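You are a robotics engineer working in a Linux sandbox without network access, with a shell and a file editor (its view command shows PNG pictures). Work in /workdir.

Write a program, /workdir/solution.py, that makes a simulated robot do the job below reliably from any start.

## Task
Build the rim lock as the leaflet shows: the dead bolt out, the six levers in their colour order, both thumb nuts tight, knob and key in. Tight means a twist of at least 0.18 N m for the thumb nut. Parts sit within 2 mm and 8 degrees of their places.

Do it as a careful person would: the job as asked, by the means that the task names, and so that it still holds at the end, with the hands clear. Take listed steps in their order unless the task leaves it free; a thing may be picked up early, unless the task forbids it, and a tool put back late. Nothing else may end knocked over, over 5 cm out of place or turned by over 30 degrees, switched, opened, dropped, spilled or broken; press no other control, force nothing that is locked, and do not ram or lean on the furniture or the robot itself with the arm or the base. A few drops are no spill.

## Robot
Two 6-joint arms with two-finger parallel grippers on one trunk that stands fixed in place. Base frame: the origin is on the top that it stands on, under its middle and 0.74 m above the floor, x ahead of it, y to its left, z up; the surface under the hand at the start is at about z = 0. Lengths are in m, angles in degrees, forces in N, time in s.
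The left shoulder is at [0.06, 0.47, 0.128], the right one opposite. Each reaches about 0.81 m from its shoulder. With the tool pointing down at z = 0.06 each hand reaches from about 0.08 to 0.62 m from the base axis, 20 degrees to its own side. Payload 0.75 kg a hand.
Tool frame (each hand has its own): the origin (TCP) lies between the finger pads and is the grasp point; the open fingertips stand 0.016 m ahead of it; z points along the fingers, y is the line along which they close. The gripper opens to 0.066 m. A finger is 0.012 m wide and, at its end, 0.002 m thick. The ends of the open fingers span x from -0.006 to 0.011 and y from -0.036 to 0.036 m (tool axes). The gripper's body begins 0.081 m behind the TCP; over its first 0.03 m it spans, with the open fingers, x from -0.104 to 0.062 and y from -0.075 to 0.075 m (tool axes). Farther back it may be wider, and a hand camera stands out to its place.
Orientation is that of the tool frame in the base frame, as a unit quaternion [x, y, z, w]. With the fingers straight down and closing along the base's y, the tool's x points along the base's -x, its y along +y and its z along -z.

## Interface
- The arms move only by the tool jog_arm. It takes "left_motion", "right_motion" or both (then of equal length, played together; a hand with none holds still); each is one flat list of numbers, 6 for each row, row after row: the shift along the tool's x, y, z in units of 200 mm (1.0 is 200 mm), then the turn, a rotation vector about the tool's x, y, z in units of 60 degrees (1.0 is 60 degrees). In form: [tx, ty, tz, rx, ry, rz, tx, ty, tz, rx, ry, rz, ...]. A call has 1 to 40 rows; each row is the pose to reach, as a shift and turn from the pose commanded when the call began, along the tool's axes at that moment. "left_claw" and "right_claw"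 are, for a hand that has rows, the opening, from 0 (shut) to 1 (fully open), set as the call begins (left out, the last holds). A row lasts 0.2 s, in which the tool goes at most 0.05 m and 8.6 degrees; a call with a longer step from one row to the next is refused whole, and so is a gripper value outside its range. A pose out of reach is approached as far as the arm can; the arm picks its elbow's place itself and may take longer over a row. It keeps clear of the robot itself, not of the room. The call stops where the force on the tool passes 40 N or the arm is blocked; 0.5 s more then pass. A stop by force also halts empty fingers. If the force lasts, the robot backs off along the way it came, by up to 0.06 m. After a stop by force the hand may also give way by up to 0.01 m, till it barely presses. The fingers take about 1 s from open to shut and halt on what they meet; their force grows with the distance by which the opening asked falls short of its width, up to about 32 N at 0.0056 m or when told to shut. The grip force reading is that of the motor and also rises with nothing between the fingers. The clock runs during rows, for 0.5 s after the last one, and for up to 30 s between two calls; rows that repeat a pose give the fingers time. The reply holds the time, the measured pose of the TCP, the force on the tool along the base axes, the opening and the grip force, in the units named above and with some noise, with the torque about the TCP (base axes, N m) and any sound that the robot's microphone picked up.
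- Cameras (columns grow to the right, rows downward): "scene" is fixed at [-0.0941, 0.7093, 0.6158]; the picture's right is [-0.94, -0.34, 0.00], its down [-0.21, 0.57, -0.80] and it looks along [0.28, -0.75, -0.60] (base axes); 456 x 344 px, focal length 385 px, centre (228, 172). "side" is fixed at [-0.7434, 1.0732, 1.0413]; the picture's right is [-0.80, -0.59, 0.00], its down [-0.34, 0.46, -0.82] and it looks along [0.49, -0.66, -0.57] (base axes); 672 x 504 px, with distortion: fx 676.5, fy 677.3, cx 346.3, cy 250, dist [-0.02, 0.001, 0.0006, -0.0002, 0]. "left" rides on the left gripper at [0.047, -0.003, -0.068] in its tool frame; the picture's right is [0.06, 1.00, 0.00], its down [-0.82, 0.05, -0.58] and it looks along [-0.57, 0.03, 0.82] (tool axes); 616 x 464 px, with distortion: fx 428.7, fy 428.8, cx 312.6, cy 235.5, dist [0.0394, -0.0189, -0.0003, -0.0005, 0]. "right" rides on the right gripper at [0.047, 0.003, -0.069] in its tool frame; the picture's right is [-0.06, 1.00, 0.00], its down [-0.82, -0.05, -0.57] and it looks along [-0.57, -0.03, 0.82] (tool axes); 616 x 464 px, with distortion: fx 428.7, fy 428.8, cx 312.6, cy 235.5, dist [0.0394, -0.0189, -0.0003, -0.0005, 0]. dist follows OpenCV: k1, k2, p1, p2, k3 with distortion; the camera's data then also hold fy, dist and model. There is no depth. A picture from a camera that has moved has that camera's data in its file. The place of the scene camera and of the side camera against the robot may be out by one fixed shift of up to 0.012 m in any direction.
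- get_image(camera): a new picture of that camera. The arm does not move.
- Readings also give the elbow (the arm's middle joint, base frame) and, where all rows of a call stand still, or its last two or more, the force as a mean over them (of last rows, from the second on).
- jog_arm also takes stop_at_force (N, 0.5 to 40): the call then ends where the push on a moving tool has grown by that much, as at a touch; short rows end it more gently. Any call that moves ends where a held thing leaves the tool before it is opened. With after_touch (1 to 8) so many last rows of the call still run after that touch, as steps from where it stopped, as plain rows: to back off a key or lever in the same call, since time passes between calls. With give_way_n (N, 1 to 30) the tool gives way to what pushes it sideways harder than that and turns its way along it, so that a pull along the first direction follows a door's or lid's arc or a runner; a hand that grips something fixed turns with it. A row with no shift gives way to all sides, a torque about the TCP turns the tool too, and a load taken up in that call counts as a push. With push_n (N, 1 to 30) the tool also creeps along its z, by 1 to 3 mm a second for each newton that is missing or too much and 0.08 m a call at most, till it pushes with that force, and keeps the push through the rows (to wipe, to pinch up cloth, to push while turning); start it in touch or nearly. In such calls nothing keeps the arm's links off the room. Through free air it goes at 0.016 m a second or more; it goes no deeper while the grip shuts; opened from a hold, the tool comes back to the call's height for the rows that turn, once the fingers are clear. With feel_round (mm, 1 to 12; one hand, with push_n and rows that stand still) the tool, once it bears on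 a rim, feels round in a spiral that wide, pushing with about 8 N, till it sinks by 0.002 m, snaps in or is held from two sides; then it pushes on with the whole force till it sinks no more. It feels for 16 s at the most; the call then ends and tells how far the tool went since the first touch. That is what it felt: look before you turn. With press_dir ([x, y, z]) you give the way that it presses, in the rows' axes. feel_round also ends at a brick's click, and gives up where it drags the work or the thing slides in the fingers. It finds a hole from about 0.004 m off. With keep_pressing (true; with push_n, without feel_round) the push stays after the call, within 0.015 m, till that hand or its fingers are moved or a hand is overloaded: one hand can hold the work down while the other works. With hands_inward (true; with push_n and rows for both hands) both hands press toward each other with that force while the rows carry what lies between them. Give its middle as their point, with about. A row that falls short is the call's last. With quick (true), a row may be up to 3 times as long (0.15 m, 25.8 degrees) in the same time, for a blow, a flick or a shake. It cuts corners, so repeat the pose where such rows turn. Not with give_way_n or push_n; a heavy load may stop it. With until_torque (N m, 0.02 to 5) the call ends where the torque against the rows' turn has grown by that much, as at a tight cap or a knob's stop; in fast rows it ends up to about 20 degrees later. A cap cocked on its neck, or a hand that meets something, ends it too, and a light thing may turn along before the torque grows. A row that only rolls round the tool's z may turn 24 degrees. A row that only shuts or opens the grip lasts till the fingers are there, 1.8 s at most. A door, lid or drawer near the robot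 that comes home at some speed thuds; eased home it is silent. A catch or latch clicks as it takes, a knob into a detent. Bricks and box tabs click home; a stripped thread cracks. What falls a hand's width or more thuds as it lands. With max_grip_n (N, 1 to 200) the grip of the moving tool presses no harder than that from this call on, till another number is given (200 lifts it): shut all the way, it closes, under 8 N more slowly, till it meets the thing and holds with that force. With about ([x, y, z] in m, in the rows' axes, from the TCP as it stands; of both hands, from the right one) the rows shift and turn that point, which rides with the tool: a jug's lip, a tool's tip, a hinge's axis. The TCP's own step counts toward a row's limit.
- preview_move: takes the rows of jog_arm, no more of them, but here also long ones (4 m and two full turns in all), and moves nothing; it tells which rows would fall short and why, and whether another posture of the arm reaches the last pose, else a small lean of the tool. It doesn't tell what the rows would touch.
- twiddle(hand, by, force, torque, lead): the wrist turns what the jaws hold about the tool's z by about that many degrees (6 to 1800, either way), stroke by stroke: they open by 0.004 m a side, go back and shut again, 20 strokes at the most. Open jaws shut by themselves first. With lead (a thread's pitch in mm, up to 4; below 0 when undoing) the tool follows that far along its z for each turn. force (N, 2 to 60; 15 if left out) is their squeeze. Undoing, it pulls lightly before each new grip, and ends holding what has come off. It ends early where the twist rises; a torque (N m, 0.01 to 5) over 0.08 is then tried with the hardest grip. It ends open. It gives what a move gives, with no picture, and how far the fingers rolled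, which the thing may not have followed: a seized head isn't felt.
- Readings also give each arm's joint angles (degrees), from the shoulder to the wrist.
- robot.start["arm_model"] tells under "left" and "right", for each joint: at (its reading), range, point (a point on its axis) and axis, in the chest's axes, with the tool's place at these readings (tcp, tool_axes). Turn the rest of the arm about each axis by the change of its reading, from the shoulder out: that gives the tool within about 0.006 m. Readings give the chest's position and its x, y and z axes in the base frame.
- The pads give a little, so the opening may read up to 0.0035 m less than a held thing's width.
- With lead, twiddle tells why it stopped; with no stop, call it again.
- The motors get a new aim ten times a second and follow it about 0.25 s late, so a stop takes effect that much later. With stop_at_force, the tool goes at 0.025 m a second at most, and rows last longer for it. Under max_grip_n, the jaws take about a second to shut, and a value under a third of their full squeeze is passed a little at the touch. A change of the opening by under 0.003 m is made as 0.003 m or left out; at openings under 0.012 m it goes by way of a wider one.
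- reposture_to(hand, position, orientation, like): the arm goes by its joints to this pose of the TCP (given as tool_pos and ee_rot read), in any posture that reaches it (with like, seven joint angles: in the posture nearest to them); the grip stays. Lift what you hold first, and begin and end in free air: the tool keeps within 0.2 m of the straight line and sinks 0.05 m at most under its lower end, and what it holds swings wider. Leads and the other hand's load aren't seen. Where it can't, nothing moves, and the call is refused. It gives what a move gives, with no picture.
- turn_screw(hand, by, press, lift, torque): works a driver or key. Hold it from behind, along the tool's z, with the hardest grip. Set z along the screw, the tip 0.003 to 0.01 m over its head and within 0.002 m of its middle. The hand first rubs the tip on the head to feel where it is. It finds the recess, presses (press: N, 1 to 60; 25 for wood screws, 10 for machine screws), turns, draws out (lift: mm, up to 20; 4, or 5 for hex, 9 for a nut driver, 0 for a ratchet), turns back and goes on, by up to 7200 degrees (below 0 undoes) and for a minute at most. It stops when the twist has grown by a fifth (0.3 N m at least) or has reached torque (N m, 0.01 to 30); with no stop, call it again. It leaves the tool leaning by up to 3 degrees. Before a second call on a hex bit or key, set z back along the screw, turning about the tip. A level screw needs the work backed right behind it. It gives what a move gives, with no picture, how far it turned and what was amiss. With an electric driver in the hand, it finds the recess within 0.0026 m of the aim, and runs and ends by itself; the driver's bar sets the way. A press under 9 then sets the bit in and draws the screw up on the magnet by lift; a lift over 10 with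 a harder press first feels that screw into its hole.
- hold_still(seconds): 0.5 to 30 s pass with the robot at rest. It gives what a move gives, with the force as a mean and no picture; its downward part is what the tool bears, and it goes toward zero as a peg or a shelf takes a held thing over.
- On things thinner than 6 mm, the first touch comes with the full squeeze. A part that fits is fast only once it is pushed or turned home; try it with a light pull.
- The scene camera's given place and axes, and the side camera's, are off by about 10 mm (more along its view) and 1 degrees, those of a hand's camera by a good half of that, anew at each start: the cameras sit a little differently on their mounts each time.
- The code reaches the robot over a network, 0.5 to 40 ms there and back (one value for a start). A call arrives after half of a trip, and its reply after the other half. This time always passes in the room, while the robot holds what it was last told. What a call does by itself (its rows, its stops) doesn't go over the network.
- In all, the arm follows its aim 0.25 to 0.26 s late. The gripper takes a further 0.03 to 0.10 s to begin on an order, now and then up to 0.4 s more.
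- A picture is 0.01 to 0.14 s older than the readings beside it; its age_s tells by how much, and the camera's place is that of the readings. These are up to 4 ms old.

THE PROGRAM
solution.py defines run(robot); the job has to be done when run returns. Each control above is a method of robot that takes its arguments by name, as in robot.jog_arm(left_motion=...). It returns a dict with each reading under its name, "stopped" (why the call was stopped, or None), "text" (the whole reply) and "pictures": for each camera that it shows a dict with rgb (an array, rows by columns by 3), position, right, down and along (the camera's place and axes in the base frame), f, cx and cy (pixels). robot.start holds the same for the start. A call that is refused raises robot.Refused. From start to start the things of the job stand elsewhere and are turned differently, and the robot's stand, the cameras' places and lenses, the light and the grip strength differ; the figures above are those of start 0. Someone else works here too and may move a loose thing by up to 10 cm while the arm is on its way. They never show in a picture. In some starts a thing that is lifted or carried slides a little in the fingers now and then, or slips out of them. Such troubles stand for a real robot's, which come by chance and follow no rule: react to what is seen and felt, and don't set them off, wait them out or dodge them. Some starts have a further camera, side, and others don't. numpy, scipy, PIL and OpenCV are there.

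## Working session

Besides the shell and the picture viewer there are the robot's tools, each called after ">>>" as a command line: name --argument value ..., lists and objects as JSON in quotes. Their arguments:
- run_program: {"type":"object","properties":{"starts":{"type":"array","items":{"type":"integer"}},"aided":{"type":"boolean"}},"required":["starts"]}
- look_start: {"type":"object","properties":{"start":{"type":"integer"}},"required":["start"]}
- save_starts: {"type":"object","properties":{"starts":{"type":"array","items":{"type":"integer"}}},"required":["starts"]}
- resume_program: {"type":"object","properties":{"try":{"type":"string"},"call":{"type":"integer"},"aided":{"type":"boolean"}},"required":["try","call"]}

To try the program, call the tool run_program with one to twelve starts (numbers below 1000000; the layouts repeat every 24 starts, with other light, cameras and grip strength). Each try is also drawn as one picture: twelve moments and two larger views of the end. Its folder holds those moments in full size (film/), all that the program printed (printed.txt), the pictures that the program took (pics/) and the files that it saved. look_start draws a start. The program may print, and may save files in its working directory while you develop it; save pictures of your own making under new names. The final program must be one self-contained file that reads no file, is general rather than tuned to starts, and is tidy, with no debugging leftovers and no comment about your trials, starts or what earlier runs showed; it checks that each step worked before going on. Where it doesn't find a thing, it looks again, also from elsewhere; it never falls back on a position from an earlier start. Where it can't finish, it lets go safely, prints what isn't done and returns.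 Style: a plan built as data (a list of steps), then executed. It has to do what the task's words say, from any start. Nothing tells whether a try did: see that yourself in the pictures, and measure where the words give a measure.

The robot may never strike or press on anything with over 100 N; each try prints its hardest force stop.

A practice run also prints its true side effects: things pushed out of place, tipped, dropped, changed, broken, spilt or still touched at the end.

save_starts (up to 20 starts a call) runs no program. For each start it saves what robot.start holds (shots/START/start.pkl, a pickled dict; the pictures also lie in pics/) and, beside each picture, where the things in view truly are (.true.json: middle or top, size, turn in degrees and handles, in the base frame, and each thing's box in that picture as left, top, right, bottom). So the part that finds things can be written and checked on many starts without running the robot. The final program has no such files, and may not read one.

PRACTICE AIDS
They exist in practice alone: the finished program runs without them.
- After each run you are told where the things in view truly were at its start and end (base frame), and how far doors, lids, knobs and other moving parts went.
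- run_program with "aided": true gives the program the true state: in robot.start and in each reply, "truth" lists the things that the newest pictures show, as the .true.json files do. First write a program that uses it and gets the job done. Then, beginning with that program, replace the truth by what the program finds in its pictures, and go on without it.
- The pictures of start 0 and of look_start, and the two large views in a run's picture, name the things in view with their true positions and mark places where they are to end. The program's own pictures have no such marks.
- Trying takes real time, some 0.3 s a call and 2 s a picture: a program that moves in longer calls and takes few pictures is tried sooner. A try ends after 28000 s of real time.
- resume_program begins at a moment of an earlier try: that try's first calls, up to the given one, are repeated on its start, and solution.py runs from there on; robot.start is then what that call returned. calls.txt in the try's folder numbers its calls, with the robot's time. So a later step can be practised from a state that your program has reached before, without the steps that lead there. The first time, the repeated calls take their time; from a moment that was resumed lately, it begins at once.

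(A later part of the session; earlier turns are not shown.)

```bash
cd /workdir && cat src/60_rig*
```

```text
# ---------------------------------------------------------------- the robot in its room

LOW_CRUISE, CRUISE, HIGH_CRUISE = 55, 78, 170  # heights of travel: of a load, over all parts, and before the survey
PARK = {"left": at(200, 340, 230) @ DOWN, "right": at(200, -340, 230) @ DOWN}


class Thing:
    def __init__(self, name, shape, place=None):
        self.name, self.shape, self.place = name, shape, place
        self.seat = None  # its place in the case's axes, once it belongs to the lock


class Rig:
    """Both arms with their cameras, what stands round them, and the ways between."""

    def __init__(self, robot):
        self.robot = robot
        self.arms = [Arm(self, side) for side in SHOULDER]
        self.things = [Thing("stand", stand_bulk(), np.eye(4))]
        self.cruise = HIGH_CRUISE
        for arm in self.arms:
            arm.read(robot.start)

    def call(self, name, **arguments):
        try:
            reply = getattr(self.robot, name)(**arguments)
        except self.robot.Refused as refusal:
            raise Snag(f"{name} was refused: {refusal}")
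        for arm in self.arms:
            arm.read(reply)
        return reply

    def picture(self, arm):
        return View(self.robot.get_image(camera=arm.side)["pictures"][arm.side], arm)

    def find_camera(self, arm, view):
        """Learns from the fingers in a picture where the camera sits in the hand."""
        shape = fingers_shape(view.width)
        if arm.camera_cov is None:
            arm.camera = inv(tool_pose(arm.side, view.q)) @ view.given
            starts = [place for depth in range(-16, 17, 4)
                      for _, place in view.slide(shape, at(0, 0, depth) @ inv(arm.camera), 70)]
            fits = [view.fit(shape, start, spread(3, 3, 3, .5, .5, .5), reach=8) for start in starts]
            fit, cov = max(fits, key=lambda fit: fit.score), spread(5, 5, 5, .5, .5, .5)
        else:
            cov = arm.camera_cov + spread(.1, .1, .1, .02, .02, .02)
            fit = view.fit(shape, inv(arm.camera), cov, reach=3)
        if fit.score > 0.5:
            arm.camera, arm.camera_cov = inv(fit.place), np.linalg.inv(np.linalg.inv(cov) + fit.info)

    def standing(self, *without):
        """The things whose places are known and that no hand holds."""
        without += tuple(arm.held for arm in self.arms)
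        return [thing for thing in self.things if thing.place is not None and thing not in without]

    def room(self, arm, *without):
        """All that this arm must keep clear of, as one shape; the other hand counts as parked."""
        shape = Shape()
        for thing in self.standing(*without):
            shape.add(thing.shape, thing.place, edges=False)
        return shape.add(hand_bulk(FULL_OPENING), PARK[self.other(arm).side], edges=False)

    def other(self, arm):
        return self.arms[arm is self.arms[0]]

    def route(self, arm, start, goal, room, load):
        """Postures that lead up, across and down from one pose of the hand to another; None if there is no way."""
        def lowest(hand):
            return apply(hand, load.hull)[:, 2].min()

        step = to_step(inv(start) @ goal)
        near = np.linalg.norm((goal - start)[:2, 3]) < 40 and np.linalg.norm(step[3:]) < 25
        floor = min(lowest(start), lowest(goal))
        cruise = LOW_CRUISE if arm.held else self.cruise
        for level in (floor if near else max(floor, cruise)) + np.array([0, 15, 35, 65, 100, 150]):
            over = [raised(end, max(0, level - lowest(end))) for end in (start, goal)]
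            up, down = line(start, over[0]), [over[1]] + line(over[1], goal)
            postures = [arm.joints_for(hand) for hand in up + down]
            if min(map(arm.room_at, postures)) < min(1, arm.room_at(arm.q) - 3):
                continue
            a, b = postures[len(up) - 1:len(up) + 1]
            count = int(np.abs((b - a) * [2, 2, 2, 1, 1, 0.6]).max() / 5) + 2
            across = [arm.fix @ arm.chain(q)[-1] for q in np.linspace(a, b, count)]
            if (all(room.gap(load, hand) > 7 and lowest(hand) > level - 12 for hand in across)
                    and all(room.gap(load, hand) > min(0, room.gap(load, start)) - 1 for hand in up[:-1] + down[1:-1])):
                return postures
        return None

    def way(self, arm, goal, opening=None):
        """A free route from where the hand is, by way of open ground if need be; None if there is none."""
        load = Shape().add(hand_bulk(round(max(arm.width, opening or 0))))
        if arm.held:
            load.add(arm.held.shape, arm.in_hand, edges=False)
        room, middle = self.room(arm), at(220, SHOULDER[arm.side][1] / 3, 220) @ DOWN
        for stops in ([], [PARK[arm.side]], [middle]):
            stops = [arm.hand, *stops, goal]
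            legs = [self.route(arm, a, b, room, load) for a, b in zip(stops, stops[1:])]
            if None not in legs:
                return sum(legs, [])
        return None

    def travel(self, arm, goal, opening=None):
        if goal is not PARK[arm.side]:
            self.park(self.other(arm))
        arm.fix = np.eye(4)
        path = self.way(arm, goal, opening)
        if path is None:
            raise Snag("there is no free way for the " + arm.side + " hand")
        arm.follow(path, opening=opening)
        arm.check_arrival()

    def park(self, arm):
        if np.linalg.norm((arm.hand - PARK[arm.side])[:3, 3]) > 40:
            self.travel(arm, PARK[arm.side])

    def look(self, point, distance, arms=None, azimuths=range(0, 360, 30), pitches=(-10, 15), unlike=()):
        """Takes a picture of a point from a free pose, if it can from a direction unlike those of earlier views."""
        point, options = np.array(point, float), []
        for arm in arms or self.arms:
            room, load = self.room(arm), hand_bulk(FULL_OPENING)
            for azimuth, pitch, extra in itertools.product(azimuths, pitches, (0, 30, 70, 120)):
                hand = rz(azimuth) @ ry(pitch) @ rx(180)
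                ray = (hand @ arm.camera)[:3, :3] @ unit(np.array([0, -0.17, 1]))
                eye = point - ray * (distance + extra)
                hand = at(*(eye - (hand @ arm.camera)[:3, 3])) @ hand
                q = arm.joints_for(hand)
                if arm.room_at(q) > 6 and q[2] > 25:
                    alike = max([ray @ unit(point - view.camera[:3, 3]) for view in unlike], default=0)
                    cost = np.abs(q - arm.q).max() / 200 + extra / 60 + 8 * max(0, alike - 0.6) + abs(q[2] - 100) / 100
                    options.append((cost, arm, hand, eye, room, load))
        for _, arm, hand, eye, room, load in sorted(options, key=lambda option: option[0]):
            hidden = room.hides(eye, point[None] + 0.2 * distance * unit(eye - point))[0]
            if not hidden and room.gap(load, hand) > 12 and self.way(arm, hand, FULL_OPENING):
                try:
                    self.travel(arm, hand, None if arm.held else FULL_OPENING)
                except Snag:
                    return None
                return self.picture(arm)
        return None
```

```bash
cd /workdir && cat src/00_head.py src/10_shape.py src/30_kin.py src/50_arm.py
```

```text
"""Builds the rim lock as its leaflet shows.  Lengths are in mm and angles in degrees."""
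import collections
import functools
import itertools

import cv2
import numpy as np
from scipy.optimize import least_squares
from scipy.spatial import ConvexHull
from scipy.spatial.transform import Rotation


# ---------------------------------------------------------------- poses

def turn(axis, angle):
    c, s = np.cos(np.radians(angle)), np.sin(np.radians(angle))
    i, j = (axis + 1) % 3, (axis + 2) % 3
    m = np.eye(4)
    m[i, i], m[i, j], m[j, i], m[j, j] = c, -s, s, c
    return m


def rx(angle):
    return turn(0, angle)


def ry(angle):
    return turn(1, angle)


def rz(angle):
    return turn(2, angle)


def at(x, y, z):
    m = np.eye(4)
    m[:3, 3] = x, y, z
    return m


def pose(rotation, position):
    m = at(*position)
    m[:3, :3] = rotation[:3, :3]
    return m


def inv(m):
    return pose(m[:3, :3].T, -m[:3, :3].T @ m[:3, 3])


def apply(m, points):
    return np.asarray(points, float) @ m[:3, :3].T + m[:3, 3]


def from_step(step):
    """Pose from a shift and a rotation vector."""
    return pose(cv2.Rodrigues(np.radians(np.asarray(step[3:], float)))[0], step[:3])


def to_step(m):
    return np.r_[m[:3, 3], Rotation.from_matrix(m[:3, :3]).as_rotvec(degrees=True)]


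def line(start, end, spacing=15):
    """Poses on the straight way from one pose to another, without the first."""
    step = to_step(inv(start) @ end)
    count = int(np.ceil(max(np.linalg.norm(step[:3]) / spacing, np.linalg.norm(step[3:]) / 10, 1e-6)))
    return [start @ from_step(step * (k + 1) / count) for k in range(count)]


def raised(place, height):
    return at(0, 0, height) @ place


def carry(m):
    """Matrix that takes a small step in a thing's axes to the axes in which it has the pose m."""
    a = np.zeros((6, 6))
    a[:3, :3] = a[3:, 3:] = m[:3, :3]
    a[:3, 3:] = np.radians(np.cross(m[:3, 3], m[:3, :3].T).T)
    return a


def spread(*sigmas):
    return np.diag(np.square(np.array(sigmas, float)))


def unit(v):
    return v / np.maximum(np.linalg.norm(v, axis=-1, keepdims=True), 1e-12)


def heading(m):
    return np.degrees(np.arctan2(m[1, 0], m[0, 0]))


def lean(m):
    return np.degrees(np.arccos(np.clip(m[2, 2], -1, 1)))


def wrap(angle, period=360):
    return (angle + period / 2) % period - period / 2


# ---------------------------------------------------------------- edge models

def circle(x, y, radius, n=24, start=0):
    a = np.radians(start) + np.arange(n) * 2 * np.pi / n
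    return np.c_[x + radius * np.cos(a), y + radius * np.sin(a)]


def rectangle(x0, x1, y0, y1, radius=0):
    if not radius:
        return np.array([(x1, y1), (x0, y1), (x0, y0), (x1, y0)], float)
    centres = rectangle(x0 + radius, x1 - radius, y0 + radius, y1 - radius)
    return np.vstack([circle(*c, radius, 16, 90 * k)[:5] for k, c in enumerate(centres)])


class Shape:
    """The edges of a rigid thing, and convex solids that stand for its bulk."""

    def __init__(self, vague=0.12):
        self.vague = vague  # how far its size may be from what pictures show
        self.edges = np.zeros((0, 5, 3))  # two ends, the normals of two faces, (is sharp, 0, 0)
        self.corners = []
        self._solids = self._samples = self._packed = None

    def loft(self, rings, hole=False, solid=True, place=np.eye(4)):
        """A skin over counter-clockwise rings of equally many points, from the bottom up."""
        rings = apply(place, rings)
        ahead = np.roll(rings, -1, axis=1)
        side = unit(np.cross(ahead[1:] - rings[:-1], rings[1:] - ahead[:-1])) * (-1 if hole else 1)
        cap = np.broadcast_to(place[:3, 2], side[:1].shape)
        faces = np.concatenate([-cap, side, cap])
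        for a, b, m, n in ((rings, ahead, faces[:-1], faces[1:]),
                           (rings[:-1], rings[1:], side, np.roll(side, 1, axis=1))):
            sharp = (np.sum(m * n, axis=-1, keepdims=True) < 0.85) * np.array([1., 0, 0])
            self.edges = np.vstack([self.edges, np.stack([a, b, m, n, sharp], axis=2).reshape(-1, 5, 3)])
        if solid and not hole:
            self.corners.append(rings.reshape(-1, 3))
        return self

    def prism(self, outline, z0, z1, **how):
        return self.loft([np.c_[outline, np.full(len(outline), z)] for z in (z0, z1)], **how)

    def box(self, x0, x1, y0, y1, z0, z1, **how):
        return self.prism(rectangle(x0, x1, y0, y1), z0, z1, **how)

    def lathe(self, x, y, profile, **how):
        return self.loft([np.c_[circle(x, y, r), np.full(24, z)] for r, z in profile], **how)

    def rod(self, x, y, radius, z0, z1, **how):
        return self.lathe(x, y, [(radius, z0), (radius, z1)], **how)

    def mark(self, points, normal=(0, 0, 1)):
        """An open line drawn on a face."""
        rows = [[a, b, normal, normal, (1, 0, 0)] for a, b in zip(points, points[1:])]
        self.edges = np.vstack([self.edges, np.array(rows, float)])
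        return self

    def bulk(self, x0, x1, y0, y1, z0, z1):
        self.corners.append(np.array(list(itertools.product((x0, x1), (y0, y1), (z0, z1))), float))
        return self

    def add(self, other, place=np.eye(4), edges=True):
        if edges:
            moved = other.edges.copy()
            moved[:, :2] = apply(place, moved[:, :2])
            moved[:, 2:4] = moved[:, 2:4] @ place[:3, :3].T
            self.edges = np.vstack([self.edges, moved])
        self.corners += [apply(place, c) for c in other.corners]
        return self

    @property
    def solids(self):
        if self._solids is None:
            self._solids = [np.unique(ConvexHull(c).equations.round(5), axis=0) for c in self.corners]
        return self._solids

    @property
    def hull(self):
        return np.vstack(self.corners)

    def separations(self, other, place):
        """How far each solid of another shape, at this place, lies outside the best face of each of these."""
        for shape in (self, other):
            if shape._packed is None:
                shape._packed = [(np.vstack(rows), np.cumsum([0] + [len(r) for r in rows[:-1]]))
                                 for rows in (shape.solids, shape.corners)]
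        (planes, solids), (corners, others) = self._packed[0], other._packed[1]
        outside = planes[:, :3] @ apply(place, corners).T + planes[:, 3:]
        return np.maximum.reduceat(np.minimum.reduceat(outside, others, axis=1), solids, axis=0)

    def gap(self, other, place):
        """A lower bound for the distance to another shape that has this place in this one's axes."""
        return np.maximum(self.separations(other, place), other.separations(self, inv(place)).T).min()

    @property
    def samples(self):
        """Points about a millimetre apart on the edges: the edge of each, and how far along it."""
        if self._samples is None:
            length = np.linalg.norm(self.edges[:, 1] - self.edges[:, 0], axis=1)
            counts = np.ceil(length / np.clip(length / 30, 1.0, 4.0)).astype(int) * (length > 0.05)
            index = np.repeat(np.arange(len(counts)), counts)
            self._samples = index, np.concatenate([(np.arange(n) + 0.5) / max(n, 1) for n in counts])
        return self._samples

    def points(self, index, along):
        return self.edges[index, 0] + along[:, None] * (self.edges[index, 1] - self.edges[index, 0])

    def seen_from(self, eye, most=2000):
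        """The edge samples that face the eye and that the thing's own bulk leaves in sight."""
        index, along = self.samples
        points, edges = self.points(index, along), self.edges[index]
        toward = unit(eye - points)
        facing = np.einsum("nkj,nj->nk", edges[:, 2:4], toward)
        keep = np.where(edges[:, 4, 0] > 0, facing.max(axis=1) > 0.06, facing[:, 0] * facing[:, 1] < 0)
        keep = np.flatnonzero(keep & (np.abs(np.sum(unit(edges[:, 1] - edges[:, 0]) * toward, axis=1)) < 0.98))
        keep = keep[np.linspace(0, len(keep) - 1, min(len(keep), most)).astype(int)]
        keep = keep[~self.hides(eye, points[keep])]
        return index[keep], along[keep]

    def hides(self, eye, points, margin=-0.12):
        """Which of the points the bulk, grown by the margin, hides from the eye."""
        hidden = np.zeros(len(points), bool)
        for planes in self.solids:
            a = planes[:, :3] @ eye + planes[:, 3] - margin
            b = points @ planes[:, :3].T + planes[:, 3] - margin
            near = ~((a > 0) & (b > 0)).any(axis=1)
            b = b[near]
            t = a / np.where(a == b, 1e-9, a - b)
            enter = np.where((a > 0) & (b <= 0), t, 0).max(axis=1)
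            leave = np.where((a <= 0) & (b > 0), t, 1).min(axis=1)
            hidden[near] |= enter < leave
        return hidden


# ---------------------------------------------------------------- arm geometry

SHOULDER = {"left": (60, 470, 128), "right": (60, -470, 128)}
JOINT_SIGN = {"left": np.array([-1, 1, 1, -1, 1, -1]), "right": np.ones(6)}
JOINT_LOW = np.array([-175, -104, 2, -175, 6, -175])  # the wrist is kept bent one way
JOINT_HIGH = np.array([175, 70, 178, 175, 126, 175])
ELBOW_OFFSET, UPPER_ARM, FOREARM, HAND = 59.5, 300.0, 300.0, 199.7
HAND_CORE = np.array([(0, y, -69, 143.5) for y in (-36, 0, 36)] + [(2, y, 2, 133) for y in (-26, 0, 26)])  # point, distance
DOWN = ry(180)


def links(side, q):
    """The frame behind each joint, and last the tool's."""
    frames = [at(*SHOULDER[side]) @ rz(q[0])]
    for step in (ry(q[1]), at(ELBOW_OFFSET, 0, UPPER_ARM) @ ry(q[2]), at(0, 0, FOREARM) @ rz(q[3]),
                 ry(q[4]), rz(q[5]), at(0, 0, HAND)):
        frames.append(frames[-1] @ step)
    return frames


def tool_pose(side, q):
    return links(side, q)[-1]


def joint_angles(side, tool):
    """Joint angles for a tool pose, with the elbow up and the wrist bent down; None when out of reach."""
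    wrist = tool[:3, 3] - HAND * tool[:3, 2] - SHOULDER[side]
    upper = np.hypot(ELBOW_OFFSET, UPPER_ARM)
    cosine = (wrist @ wrist - upper ** 2 - FOREARM ** 2) / (2 * upper * FOREARM)
    if abs(cosine) > 1:
        return None
    bend, offset = np.arccos(cosine), np.arctan2(ELBOW_OFFSET, UPPER_ARM)
    rise = np.arctan2(np.hypot(*wrist[:2]), wrist[2]) - np.arctan2(FOREARM * np.sin(bend), upper + FOREARM * cosine)
    q = np.degrees([np.arctan2(wrist[1], wrist[0]), rise - offset, bend + offset])
    w = (rz(q[0]) @ ry(q[1] + q[2]))[:3, :3].T @ tool[:3, :3]
    return np.r_[q, np.degrees([np.arctan2(w[1, 2], w[0, 2]), np.arccos(np.clip(w[2, 2], -1, 1)),
                                np.arctan2(w[2, 1], -w[2, 0])])]


def joint_room(q):
    return -np.inf if q is None else min((q - JOINT_LOW).min(), (JOINT_HIGH - q).min())


def base_room(side, q):
    """How far the hand stays outside the ball round the arm's base that the robot keeps it out of."""
    points = apply(tool_pose(side, q), HAND_CORE[:, :3]) - (*SHOULDER[side][:2], 84)
    return (np.linalg.norm(points, axis=1) - HAND_CORE[:, 3]).min()


def joint_rates(frames, place):
    """The step of a thing that rides on the tool, in its own axes, for a degree of each joint."""
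    back = inv(place)
    return np.array([carry(back @ f)[:, 3 + axis] for f, axis in zip(frames, (2, 1, 1, 2, 1, 2))]).T


# ---------------------------------------------------------------- arms

class Snag(Exception):
    """Something went wrong that another go may mend."""


class Lost(Exception):
    """Something went wrong that no further go will mend."""


FULL_OPENING = 66.0
JOINT_SCATTER = 0.15  # of the place where a joint comes to rest
STICKY = np.array([1, 1, 1, 0, 0, 1], bool)  # joints whose friction holds them while others move
JOINT_SETS = [np.flatnonzero((a, b, c, 1, 1, d)) for a, b, c, d in itertools.product((0, 1), repeat=4)]


class Arm:
    """Drives one arm in a closed loop on its readings.  Its poses are true ones, as far as they are calibrated."""

    def __init__(self, rig, side):
        self.rig, self.side = rig, side
        self.offsets = np.zeros(15)  # shift of the shoulder, zeros of the joints, step from the tool to the hand
        self.fix = np.eye(4)  # what the last picture adds to that
        # A joint stands while its aim leads it by less than a dead band: the band's middle and half width.
        self.band = np.array([(0, 0.27), (-1.0, 0.72), (-0.45, 0.42), (0, 0.1), (0, 0.15), (0, 0.4)])
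        self.band_cov = np.array([spread(*s) for s in ((.1, .1), (.5, .2), (.3, .12), (.05, .03), (.1, .05), (.1, .1))])
        self.q = self.aim = self.width = self.force = self.twist = None
        self.camera = self.camera_cov = None  # the camera in the hand, as its pictures of the fingers have it
        self.held = self.in_hand = self.hold_width = None
        self.gripping = False
        self.caution = 3

    def read(self, reply):
        q = np.array(reply[self.side + "_joint angles"])[[0, 1, 3, 4, 5, 6]] * JOINT_SIGN[self.side]
        tool = pose(Rotation.from_quat(reply[self.side + "_ee_rot"]).as_matrix(),
                    np.array(reply[self.side + "_tool_pos"]) * 1000)
        frames, weights = links(self.side, q), np.repeat([1 / 0.1, 1 / 0.06], 3)
        rates = joint_rates(frames, frames[-1]) * weights[:, None]
        miss = to_step(inv(frames[-1]) @ tool) * weights
        self.q = q + np.linalg.solve(rates.T @ rates + np.eye(6) / 0.03 ** 2, rates.T @ miss)
        self.width = reply[self.side + "_grip_width"] * 1000
        self.force = np.array(reply[self.side + "_contact_force"])
        self.twist = -tool[:3, 2] @ reply[self.side + "_wrist_torque"]

    def chain(self, q):
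        """The true frames of the links and of the hand, for a reading."""
        frames = [at(*self.offsets[:3]) @ f for f in links(self.side, q + self.offsets[3:9])]
        return frames[:6] + [frames[6] @ from_step(self.offsets[9:])]

    @property
    def hand(self):
        return self.fix @ self.chain(self.q)[-1]

    @property
    def lost_hold(self):
        return self.width < self.hold_width - min(3, self.hold_width / 2)

    def joints_for(self, hand):
        tool = at(*-self.offsets[:3]) @ inv(self.fix) @ hand @ inv(from_step(self.offsets[9:]))
        q = joint_angles(self.side, tool)
        return None if q is None else q - self.offsets[3:9]

    def room_at(self, q):
        """Roughly how many degrees or millimetres a posture is from the limits of the joints and of the robot's body."""
        return -np.inf if q is None else min(joint_room(q), base_room(self.side, q) - self.caution)

    def take_aim(self):
        """Makes the robot's own aim a known one, with the arm staying where it is."""
        for _ in range(2):
            self.aim = self.q + self.band[:, 0]
            tool = tool_pose(self.side, self.aim)
            if not self.rig.call("reposture_to", hand=self.side, position=(tool[:3, 3] / 1000).tolist(),
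                                 orientation=Rotation.from_matrix(tool[:3, :3]).as_quat().tolist())["stopped"]:
                break
        self.doubt_sag(0.15)

    def play(self, aims, opening=None, **options):
        """Sends aims for the joints, one row each."""
        back = inv(tool_pose(self.side, self.aim))
        rows = [to_step(back @ tool_pose(self.side, aim)) / np.repeat([200, 60], 3) for aim in aims]
        options[self.side + "_motion"] = np.ravel(rows).tolist()
        if opening is not None:
            options[self.side + "_claw"] = float(np.clip(opening / FULL_OPENING, 0, 1))
            self.gripping = opening == 0
        reply = self.rig.call("jog_arm", **options)
        self.aim = aims[-1]
        if reply["stopped"]:
            self.take_aim()
            if "until_torque" in options and "torque" in reply["stopped"]:
                return False
            raise Snag("the arm was stopped: " + str(reply["stopped"]))
        if "out of reach" in reply["text"]:
            self.caution += 6 * ("body" in reply["text"])
            self.take_aim()
            raise Snag("the arm could not follow its way")
        return True

    def roll(self, angle, stride, **options):
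        """Turns the last joint to an angle in rows of a given stride; tells whether no torque ended that."""
        aims = np.linspace(self.aim, np.r_[self.aim[:5], angle], int(abs(angle - self.aim[5]) / stride) + 2)[1:]
        aims = np.vstack([aims, aims[-1:]])
        return all(self.play(aims[k:k + 40], **options) for k in range(0, len(aims), 40))

    def check_arrival(self):
        if np.abs(self.aim - self.band[:, 0] - self.q).max() > 4:
            self.take_aim()
            raise Snag("the arm fell short of its aim")

    def doubt_sag(self, amount):
        self.band_cov[:, 0, 0] += (amount * np.array([0.3, 1, 0.7, 0.2, 0.5, 0.2])) ** 2

    def ways(self, change):
        return np.where(STICKY, np.sign(change), np.clip(change / 0.5, -1, 1))

    def aim_for(self, q, change):
        return q + self.band[:, 0] + self.ways(change) * self.band[:, 1]

    def learn_band(self, change, moved):
        """Takes in how far the aim leads each joint that went freely, or that should have gone and did not."""
        self.doubt_sag(0.03 + 0.01 * np.abs(moved[1:3]).sum())
        for j, way in enumerate(self.ways(change)):
            h = np.array([1, way])
            surprise = self.aim[j] - self.q[j] - h @ self.band[j]
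            if not STICKY[j] or moved[j] * way > 0.08 or surprise * way > 0:
                gain = self.band_cov[j] @ h / (h @ self.band_cov[j] @ h + JOINT_SCATTER ** 2)
                self.band[j] += gain * np.clip(surprise, -0.8, 0.8)
                self.band_cov[j] -= np.outer(gain, h @ self.band_cov[j])

    def follow(self, path, pace=1.0, free=True, taut=False, **options):
        """Moves through joint postures; if taut, the joints first take up their slack, so that they start together."""
        aims, before, last = [self.aim], self.q, self.q
        for q in path:
            change = np.where(np.abs(q - last) > 0.05, q - last, 0)
            if taut and q is path[0]:
                aims.append(self.aim_for(last, change))
            begin, end, last = aims[-1], self.aim_for(q, change), q
            coarse = [tool_pose(self.side, a) for a in np.linspace(begin, end, 7)]
            steps = np.array([to_step(inv(a) @ b) for a, b in zip(coarse, coarse[1:])])
            rows = 6 * np.linalg.norm(steps.reshape(-1, 2, 3), axis=2).max(axis=0) / (45, 8) / pace
            aims += list(np.linspace(begin, end, int(np.ceil(rows.max() + 1e-6)) + 1)[1:])
        if len(aims) == 2 and np.abs(aims[1] - aims[0]).max() < 0.4:
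            # the motors ignore so small a change, so slacken the shoulder's aim on the way
            aims.insert(1, aims[1] + [0, -0.4 if change[1] >= 0 else 0.4, 0, 0, 0, 0])
        aims += [aims[-1]] * (1 if len(aims) < 5 else 2)
        for k in range(1, len(aims), 20):
            self.play(aims[k:k + 20], **options)
        if free:
            self.learn_band(change, self.q - before)

    def glide(self, goal, pace=0.25, **options):
        """Moves the hand along a straight line."""
        path = [self.joints_for(hand) for hand in line(self.hand, goal)]
        if min(map(joint_room, path)) < 0:
            raise Snag("a straight move leads out of reach")
        self.follow(path, pace, taut=True, **options)

    def lift(self, height, **options):
        """Raises the hand; close to the arm's base it backs off along its fingers instead."""
        goals = raised(self.hand, height), self.hand @ at(0, 0, -1.3 * height)
        self.glide(max(goals, key=lambda goal: min(8, self.room_at(self.joints_for(goal)))), **options)

    def work_fingers(self, opening, relax=True):
        """Opens or shuts the fingers; if relaxed first, no joint is then on the point of moving."""
        rest = self.q + self.band[:, 0] if relax else self.aim
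        self.play([rest] * 3)
        self.play([rest] * 5, opening)

    def stir(self, tip, reach):
        """Wriggles a frame on the hand with the wrist, by up to reach in x, y and heading, while the arm bears on."""
        frames = self.chain(self.q)
        rates = joint_rates(frames, frames[-1] @ tip)[[0, 1, 5], 3:]
        turns = np.linspace(0, 1, 17)[1:]
        moves = np.sin(np.pi * turns) ** 0.7 * np.array([np.cos(17 * turns), np.sin(17 * turns), np.sin(11 * turns)])
        wrist = np.linalg.lstsq(rates, moves * np.array(reach)[:, None], rcond=0.02)[0].T
        self.play([self.aim + np.r_[0, 0, 0, offset] for offset in wrist] + [self.aim])

    def miss(self, goal, tip):
        """The step that is left for a frame on the hand, in the goal's axes."""
        return -to_step(inv(goal) @ self.hand @ tip)

    def posture_near(self, goal, tip, allowed):
        """A posture that takes a frame on the hand to a goal close by, with few joints: each adds its scatter."""
        frames = self.chain(self.q)
        rates = joint_rates(frames, frames[-1] @ tip) / np.array(allowed)[:, None]
        miss, options = self.miss(goal, tip) / allowed, []
        for chosen in JOINT_SETS:
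            a, q = rates[:, chosen], self.q.copy()
            step = np.linalg.solve(a.T @ a + 0.05 * np.eye(len(chosen)), a.T @ miss)
            q[chosen] += step
            options.append((np.sum((a @ step - miss) ** 2) + np.sum((a * JOINT_SCATTER) ** 2), q))
        return min(options, key=lambda option: option[0])[1]

    def nudge(self, goal, tip, allowed, **options):
        self.follow([self.posture_near(goal, tip, allowed)], pace=0.15, **options)

    def settle(self, goal, tip, allowed, goes=8, **options):
        """Nudges until the frame on the hand is as near the goal as allowed; tells whether it is."""
        for _ in range(goes):
            if np.all(np.abs(self.miss(goal, tip)) <= allowed):
                return True
            self.nudge(goal, tip, allowed, **options)
        return bool(np.all(np.abs(self.miss(goal, tip)) <= allowed))
```

```bash
cd /workdir && cat src/75_planner.py src/80_fitter.py
```

```text
# ---------------------------------------------------------------- choosing grips

HOVER = 35  # from so far back the hand looks at what it is about to take
SKIMS = (0, 0), (1, 1.5), (2, 3)  # how far the fingers may stay short of a grip, and at what cost
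Reach = collections.namedtuple("Reach", "cost place opening short")  # the part, turned to suit the grip; the hand stays short
Move = collections.namedtuple("Move", "cost arm grip take leave")


def posture_cost(arm, hand, daring=0):
    """How awkward a pose of the hand is; None if the arm cannot work there."""
    tilt = 180 - lean(hand)
    q = arm.joints_for(hand) if tilt < 72 else None
    room = arm.room_at(q)
    if room < 4 - daring or joint_room(arm.joints_for(raised(hand, 45))) < 2:
        return None
    if arm.room_at(arm.joints_for(raised(hand @ at(0, 0, -HOVER), 20))) < 2:
        return None
    return (tilt / 30) ** 2 + max(0, 1 - room / 20) ** 2 * 4 + (max(0, 70 - q[2]) / 30) ** 2 + abs(q[5]) / 400


def ways_down(grip, before):
    """The ways in which a grip can put down a part that leant so before, best first, as (cost, its lean when let go,
    its lean at rest): so that it comes to stand, so that it lies a quarter turn nearer to that, or as it lay."""
    slant = 180 - lean(grip.place)
    ways = [(angle / 12, angle, 0) for angle in range(0, grip.topple + 1, 4) if angle < slant + 2]
    ways += [(25, 88, 88)] * int(before > 115) + [(40, before, before)]
    return sorted((cost + ((slant - angle) / 30) ** 2, angle, end) for cost, angle, end in ways if abs(slant - angle) < 70)


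class Planner:
    """Chooses the arm and the grip with which a part can be both taken where it is and left somewhere else.

    daring: by how many millimetres the hand may have less room than usual when it takes the part.
    """

    def __init__(self, rig, bench, part, daring=0):
        self.rig, self.bench, self.part, self.daring = rig, bench, part, daring
        self.rooms = {arm: rig.room(arm, part) for arm in rig.arms}

    def ranked(self, arm, grip, places):
        costs = [(posture_cost(arm, place @ grip.place, self.daring), extra, place) for extra, place in places]
        return sorted([(cost + extra, place) for cost, extra, place in costs if cost is not None], key=lambda c: c[0])

    def best(self, arm, grip, ranked, margins, shorts, least_gap=0.5):
        """The cheapest of the ranked places at which the hand has room, opened by a margin and short by a height."""
        room, best = self.rooms[arm], None
        for cost, place in ranked:
            for (k, margin), (short, extra) in itertools.product(enumerate(margins), shorts):
                opening, hand = min(FULL_OPENING, grip.width + 2 * margin), raised(place, short) @ grip.place
                least = cost + 0.4 * k + extra
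                if best and least >= best.cost:
                    continue
                gap = room.gap(hand_bulk(opening), hand)
                total = least + 0.5 * max(0, 3 - gap)
                if gap > least_gap and (not best or total < best.cost):
                    ways = raised(hand, 15), raised(hand, 40), hand @ at(0, 0, -HOVER)
                    if all(room.gap(hand_bulk(opening), way) > least_gap for way in ways):
                        best = Reach(total, place, opening, short)
        return best

    def leave(self, arm, grip, targets, most_drop):
        """The best way to leave the part at a target; for one that is in the hand, less room will do."""
        drops = [(drop, drop / 4) for drop in (0, 1.5, 3, 5, 7, 9.5, 11, 12.5) if drop <= most_drop]
        margins, least_gap = ((3, 2, 1.2), 0) if arm.held else ((3, 2), 0.5)
        return self.best(arm, grip, self.ranked(arm, grip, targets), margins, drops, least_gap)

    def plan(self, grips, targets, most_drop):
        """The best Move, or None; targets gives (cost, place) for all places where a grip may leave the part."""
        sources, options, best = [(0, self.part.place @ twin) for twin in self.part.kind.twins], [], None
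        for arm, grip in itertools.product(self.rig.arms, grips):
            takes = self.ranked(arm, grip, sources)
            places = takes and targets(grip)
            if places:
                options.append((grip.cost + takes[0][0] + min(cost for cost, _ in places), arm, grip, takes, places))
        for least, arm, grip, takes, places in sorted(options, key=lambda option: option[0]):
            if best and least >= best.cost:
                break
            take = self.best(arm, grip, takes, (7, 4.5, 2.5, 1.5)[:3 + (self.daring > 0)], SKIMS, 0.5 - self.daring)
            leave = take and self.leave(arm, grip, places, most_drop)
            if leave and (not best or grip.cost + take.cost + leave.cost < best.cost):
                best = Move(grip.cost + take.cost + leave.cost, arm, grip, take, leave)
        return best

    def free_spots(self):
        """Points on the table between the boards that are far from everything, as (cost, point)."""
        fixed, reach = [self.bench.jig, *self.bench.boards], self.part.kind.size / 2
        table = ConvexHull(np.vstack([apply(thing.place, thing.shape.hull)[:, :2] for thing in fixed])).equations
        post, spots = Shape().rod(0, 0, 0.5, 1, 40), []
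        for x, y in itertools.product(range(100, 401, 15), range(-330, 331, 15)):
            if (table @ (x, y, 1)).max() < -10:
                gap = min(thing.shape.gap(post, inv(thing.place) @ at(x, y, 0)) for thing in self.rig.standing(self.part)[1:])
                spots.append((max(0, 50 - gap + reach) / 15 + np.hypot(x - 260, y) / 300, gap, (x, y)))
        chosen = []
        for cost, gap, point in sorted(spots):
            if gap > 0.7 * reach + 8 and all(np.hypot(*np.subtract(point, p)) > 50 for _, p in chosen):
                chosen.append((cost, point))
        return chosen[:8]

    def resting_places(self, grip):
        """Where a grip can let the part go on the table, as (cost, place)."""
        kind, back = self.part.kind, -grip.place[:3, 2]

        def tipped(angle):
            return ry(-angle) @ rz(-np.degrees(np.arctan2(back[1], back[0]))) @ at(*-kind.middle)

        places = []
        for cost, angle, end in ways_down(grip, lean(self.part.place))[:4]:
            low = kind.shape.hull[apply(tipped(angle), kind.shape.hull)[:, 2].argmin()]
            pivoted = at(*(apply(tipped(end), low) * (1, 1, 0) - apply(tipped(angle), low))) @ tipped(angle)
            places += [(cost + extra, at(*point, 0) @ spin @ pivoted) for extra, point in self.free_spots for spin in spins(45)]
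        return places

    def handy(self, place):
        """Whether the part, lying so, can be taken with a grip that brings it nearer to standing."""
        sources = [(0, place @ twin) for twin in self.part.kind.twins]
        grips = [grip for grip in self.part.kind.grips if any(end < lean(place) - 20 for *_, end in ways_down(grip, lean(place)))]
        return any(self.best(arm, grip, self.ranked(arm, grip, sources), [4.5], SKIMS)
                   for arm in self.rig.arms for grip in grips)

    def put_aside(self, arm, grip):
        """How to leave the part on the table so that it stands, or else so that the next grip can make it stand."""
        places, tried = self.resting_places(grip), []
        while len(tried) < 25 and (leave := self.leave(arm, grip, places, 7)):
            if lean(leave.place) < grip.topple + 1 or self.handy(leave.place):
                return leave
            places = [(cost, place) for cost, place in places if place is not leave.place]
            tried.append(leave)
        return tried[0] if tried else None




# ---------------------------------------------------------------- handling parts

ARM_DOUBT = spread(0.8, 0.8, 0.8, 0.25, 0.25, 0.25)  # of a calibrated camera's place
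CASE_PLAY = spread(0.8, 0.8, 0, 0, 0, 0.4)
PADS = at(PAD_MIDDLE, 0, FINGER_TIP - 3)
SLIDES = spread(1, 0.3, 0.8, 1, 3, 1), spread(4, 0.5, 4, 4, 14, 4)  # of a part between the pads: usual, and after a slip


def note(*words):
    pass


class Handler:
    """Takes parts up and puts them down, looking before and after."""

    def __init__(self, rig, bench):
        self.rig, self.bench, self.snagged = rig, bench, False

    def in_sight(self, view, *without):
        """What may hide a thing in this view, the part in the hand included."""
        arm, blockers = view.arm, view.blockers(self.rig.standing(*without))
        if arm.held and arm.held not in without:
            blockers.append((arm.held.shape, inv(arm.camera) @ arm.in_hand, 1.5))
        return blockers

    def landmark(self):
        """What shows of the case, with its cover once that is on, and the things that this stands for."""
        case, cover = self.bench.case, self.bench.named("cover")[0]
        if cover.seat is not None:
            return Shape().add(case.shape).add(cover.shape), (case, cover)
        return case.shape, (case,)

    def set_by_case(self, view):
        """Sets the hand's place right by the case in a view; what is off in the level is partly put down to the case."""
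        arm, case, (shape, things) = view.arm, self.bench.case, self.landmark()
        place, _, fit = view.observe(shape, case.place, ARM_DOUBT + CASE_PLAY, self.in_sight(view, *things))
        note("case", fit.score, fit.count, to_step(inv(case.place) @ place))
        if fit.score < 0.3 or fit.count < 40:
            return False
        seen = to_step(inv(case.place) @ inv(view.fix) @ place)
        shift = level(case.place @ from_step(seen * (0.6, 0.6, 0, 0, 0, 0.5)) @ inv(case.place), 0)
        for thing in self.bench.lock():
            thing.place = shift @ thing.place
        arm.fix = view.fix = case.place @ inv(place) @ view.fix
        return True

    def look_at_part(self, view, part, doubt):
        """Refines the place of a part that lies somewhere; tells whether it showed there."""
        place, cov, fit = view.observe(part.shape, part.place, part.cov + doubt, self.in_sight(view, part))
        note(part.name, fit.score, fit.count, to_step(inv(part.place) @ place))
        if fit.score > part.kind.plain:
            part.place, part.cov = place, cov
        return fit.score > part.kind.plain

    def look_in_hand(self, view):
        """Finds how the part sits between the fingers."""
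        arm, part = view.arm, view.arm.held
        axes, blockers = carry(inv(arm.in_hand) @ PADS), view.blockers([])
        usual, slipped = (view.observe(part.shape, arm.hand @ arm.in_hand, part.cov + axes @ slide @ axes.T, blockers)
                          for slide in SLIDES)
        best = slipped if slipped[2].score > usual[2].score + 0.06 else usual
        if best[2].score < part.kind.plain + 0.1:
            for angle, depth in itertools.product((-40, -20, 0, 20, 40), (0, 5)):
                guess = arm.hand @ PADS @ at(0, 0, depth) @ ry(angle) @ inv(PADS) @ arm.in_hand
                other = view.observe(part.shape, guess, part.cov + axes @ SLIDES[1] @ axes.T, blockers)
                best = other if other[2].score > best[2].score + 0.1 else best
        if part.kind.blind:
            doubt = best[1] + spread(.3, .3, .3, .5, .5, 6)
            best = max((view.observe(part.shape, best[0] @ spin, doubt, blockers) for spin in (np.eye(4), *part.kind.blind)),
                       key=lambda option: option[2].score)
        place, cov, fit = best
        note("in hand", usual[2].score, slipped[2].score, fit.score, fit.count, to_step(inv(PADS) @ inv(arm.hand) @ place @ inv(arm.in_hand) @ PADS))
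        if fit.score > 0.7 * part.kind.plain:
            arm.in_hand, part.cov = inv(arm.hand) @ place, cov

    def check_hold(self, arm):
        if arm.lost_hold:
            raise Snag(f"the {arm.held.name} slipped")

    def grasp(self, part, move):
        """Looks at a part from just above it and shuts the fingers on it."""
        arm, grip, short = move.arm, move.grip, move.take.short
        turned = inv(part.place) @ move.take.place
        arm.take_aim()
        self.rig.travel(arm, move.take.place @ grip.place @ at(0, 0, -HOVER), move.take.opening)
        if not self.look_at_part(self.rig.picture(arm), part, ARM_DOUBT):
            raise Snag(f"the {part.name} is not where it was")
        tips = at(PAD_MIDDLE, 0, FINGER_TIP)
        goal = raised(part.place, short) @ turned @ grip.place @ tips
        arm.glide(goal @ at(0, 0, -14) @ inv(tips))
        arm.settle(goal @ at(0, 0, -14), tips, (2, 1.3, 4, 2, 2, 2), goes=3)
        arm.glide(goal @ at(0, 0, -2.5) @ inv(tips))
        if short:
            # a thin part is taken with the fingertips resting on what it lies on
            arm.settle(raised(goal, 1), tips, (1.3, 1.3, 1.5, 1.5, 2, 1.5), goes=4)
            for _ in range(2):
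                arm.nudge(raised(goal, -short - 0.5), tips, (1, 1, 1, 1.5, 2, 1.5), free=False)
        else:
            arm.settle(goal, tips, (1.3, 1.5, 0.7, 1.5, 2, 1.5))
        note("before grip", arm.miss(goal, tips), short, arm.force)
        if np.linalg.norm(arm.miss(goal, tips)[:3]) > 4:
            raise Snag(f"the fingers did not get to the {part.name}")
        arm.work_fingers(0, relax=not short)
        note("after grip", arm.miss(goal, tips), arm.width)
        if not -4.5 < arm.width - grip.width < 2 or arm.width < 1.5:
            raise Snag(f"the fingers did not close on the {part.name} as they should")
        arm.held, arm.in_hand, arm.hold_width = part, inv(arm.hand) @ part.place @ turned, arm.width
        off = (inv(grip.place) @ inv(arm.in_hand))[1, 3]
        arm.in_hand, part.cov, part.grip = at(0, off, 0) @ arm.in_hand, spread(.3, .3, .3, .5, .5, .5), grip
        arm.doubt_sag(0.2)

    def take(self, part, move):
        self.grasp(part, move)
        move.arm.lift(30, pace=0.2)
        self.check_hold(move.arm)

    def lower(self, arm, goal, tip, start, end, play, enough):
        """Feels a frame on the hand down onto a goal, from one height to another; tells whether it got near enough."""
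        height, stalls = -arm.miss(goal, tip)[2], 0
        while height > end + (enough if stalls else 0.7) and stalls < 5:
            stride = 3.0 if height > start - 4 or stalls else 6.0
            arm.nudge(raised(goal, max(end - 0.5 - stalls, height - stride)), tip, (*play[:2], 0.5, 1, 1, play[2]), free=False)
            if stalls > 1:
                arm.stir(tip, (0.2 + 0.6 * stalls) * np.array([1, 1, play[2]]))
            self.check_hold(arm)
            last, height = height, -arm.miss(goal, tip)[2]
            note("  lower", stalls, arm.miss(goal, tip), arm.force)
            stalls = 0 if last - height > 1 else stalls + 1
        return height < end + enough

    def let_go(self, arm, opening, place):
        arm.work_fingers(opening)
        arm.held.place, arm.held = place, None
        arm.doubt_sag(0.2)

    def back_off(self, arm):
        arm.glide(arm.hand @ at(0, 0, -HOVER - 5))

    def held_grip(self, arm):
        return Grip(inv(arm.in_hand), round(arm.hold_width + 1), topple=arm.held.grip.topple)

    def set_down(self, arm):
        """Puts the part in the hand on a free spot of the table, as upright as it can."""
        part = arm.held
        self.look_in_hand(self.rig.picture(arm))
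        grip = self.held_grip(arm)
        leave = Planner(self.rig, self.bench, part).put_aside(arm, grip)
        if leave is None:
            raise Lost(f"there is no place to put the {part.name} down")
        note("set down", to_step(leave.place), lean(leave.place), leave.short, 180 - lean(leave.place @ grip.place))
        self.rig.travel(arm, raised(leave.place, 20) @ grip.place)
        self.check_hold(arm)
        goal = at(*leave.place[:3, 3])
        tip = arm.in_hand @ inv(leave.place) @ goal
        arm.glide(raised(goal, leave.short + 6) @ inv(tip))
        self.lower(arm, goal, tip, 6, leave.short - 1.5, (3, 3, 5), 4)
        self.let_go(arm, leave.opening + 4, leave.place)
        self.back_off(arm)

    def recover(self, arm):
        """Gets a hand clear after a snag, with nothing in it."""
        arm.take_aim()
        if arm.held and arm.lost_hold:
            part, place = arm.held, arm.hand @ arm.in_hand
            point = apply(place, part.kind.middle)
            floor = CASE_STOREYS[1] if covers(self.bench.case, point) else self.bench.support(point)
            part.place, arm.held = raised(place, min(0, floor + 6 - point[2])), None
        if not arm.held and arm.width > 1 and arm.gripping:
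            arm.work_fingers(arm.width + 7)
        if arm.hand[2, 3] < 100:
            arm.lift(35)
        if arm.held:
            self.set_down(arm)
```

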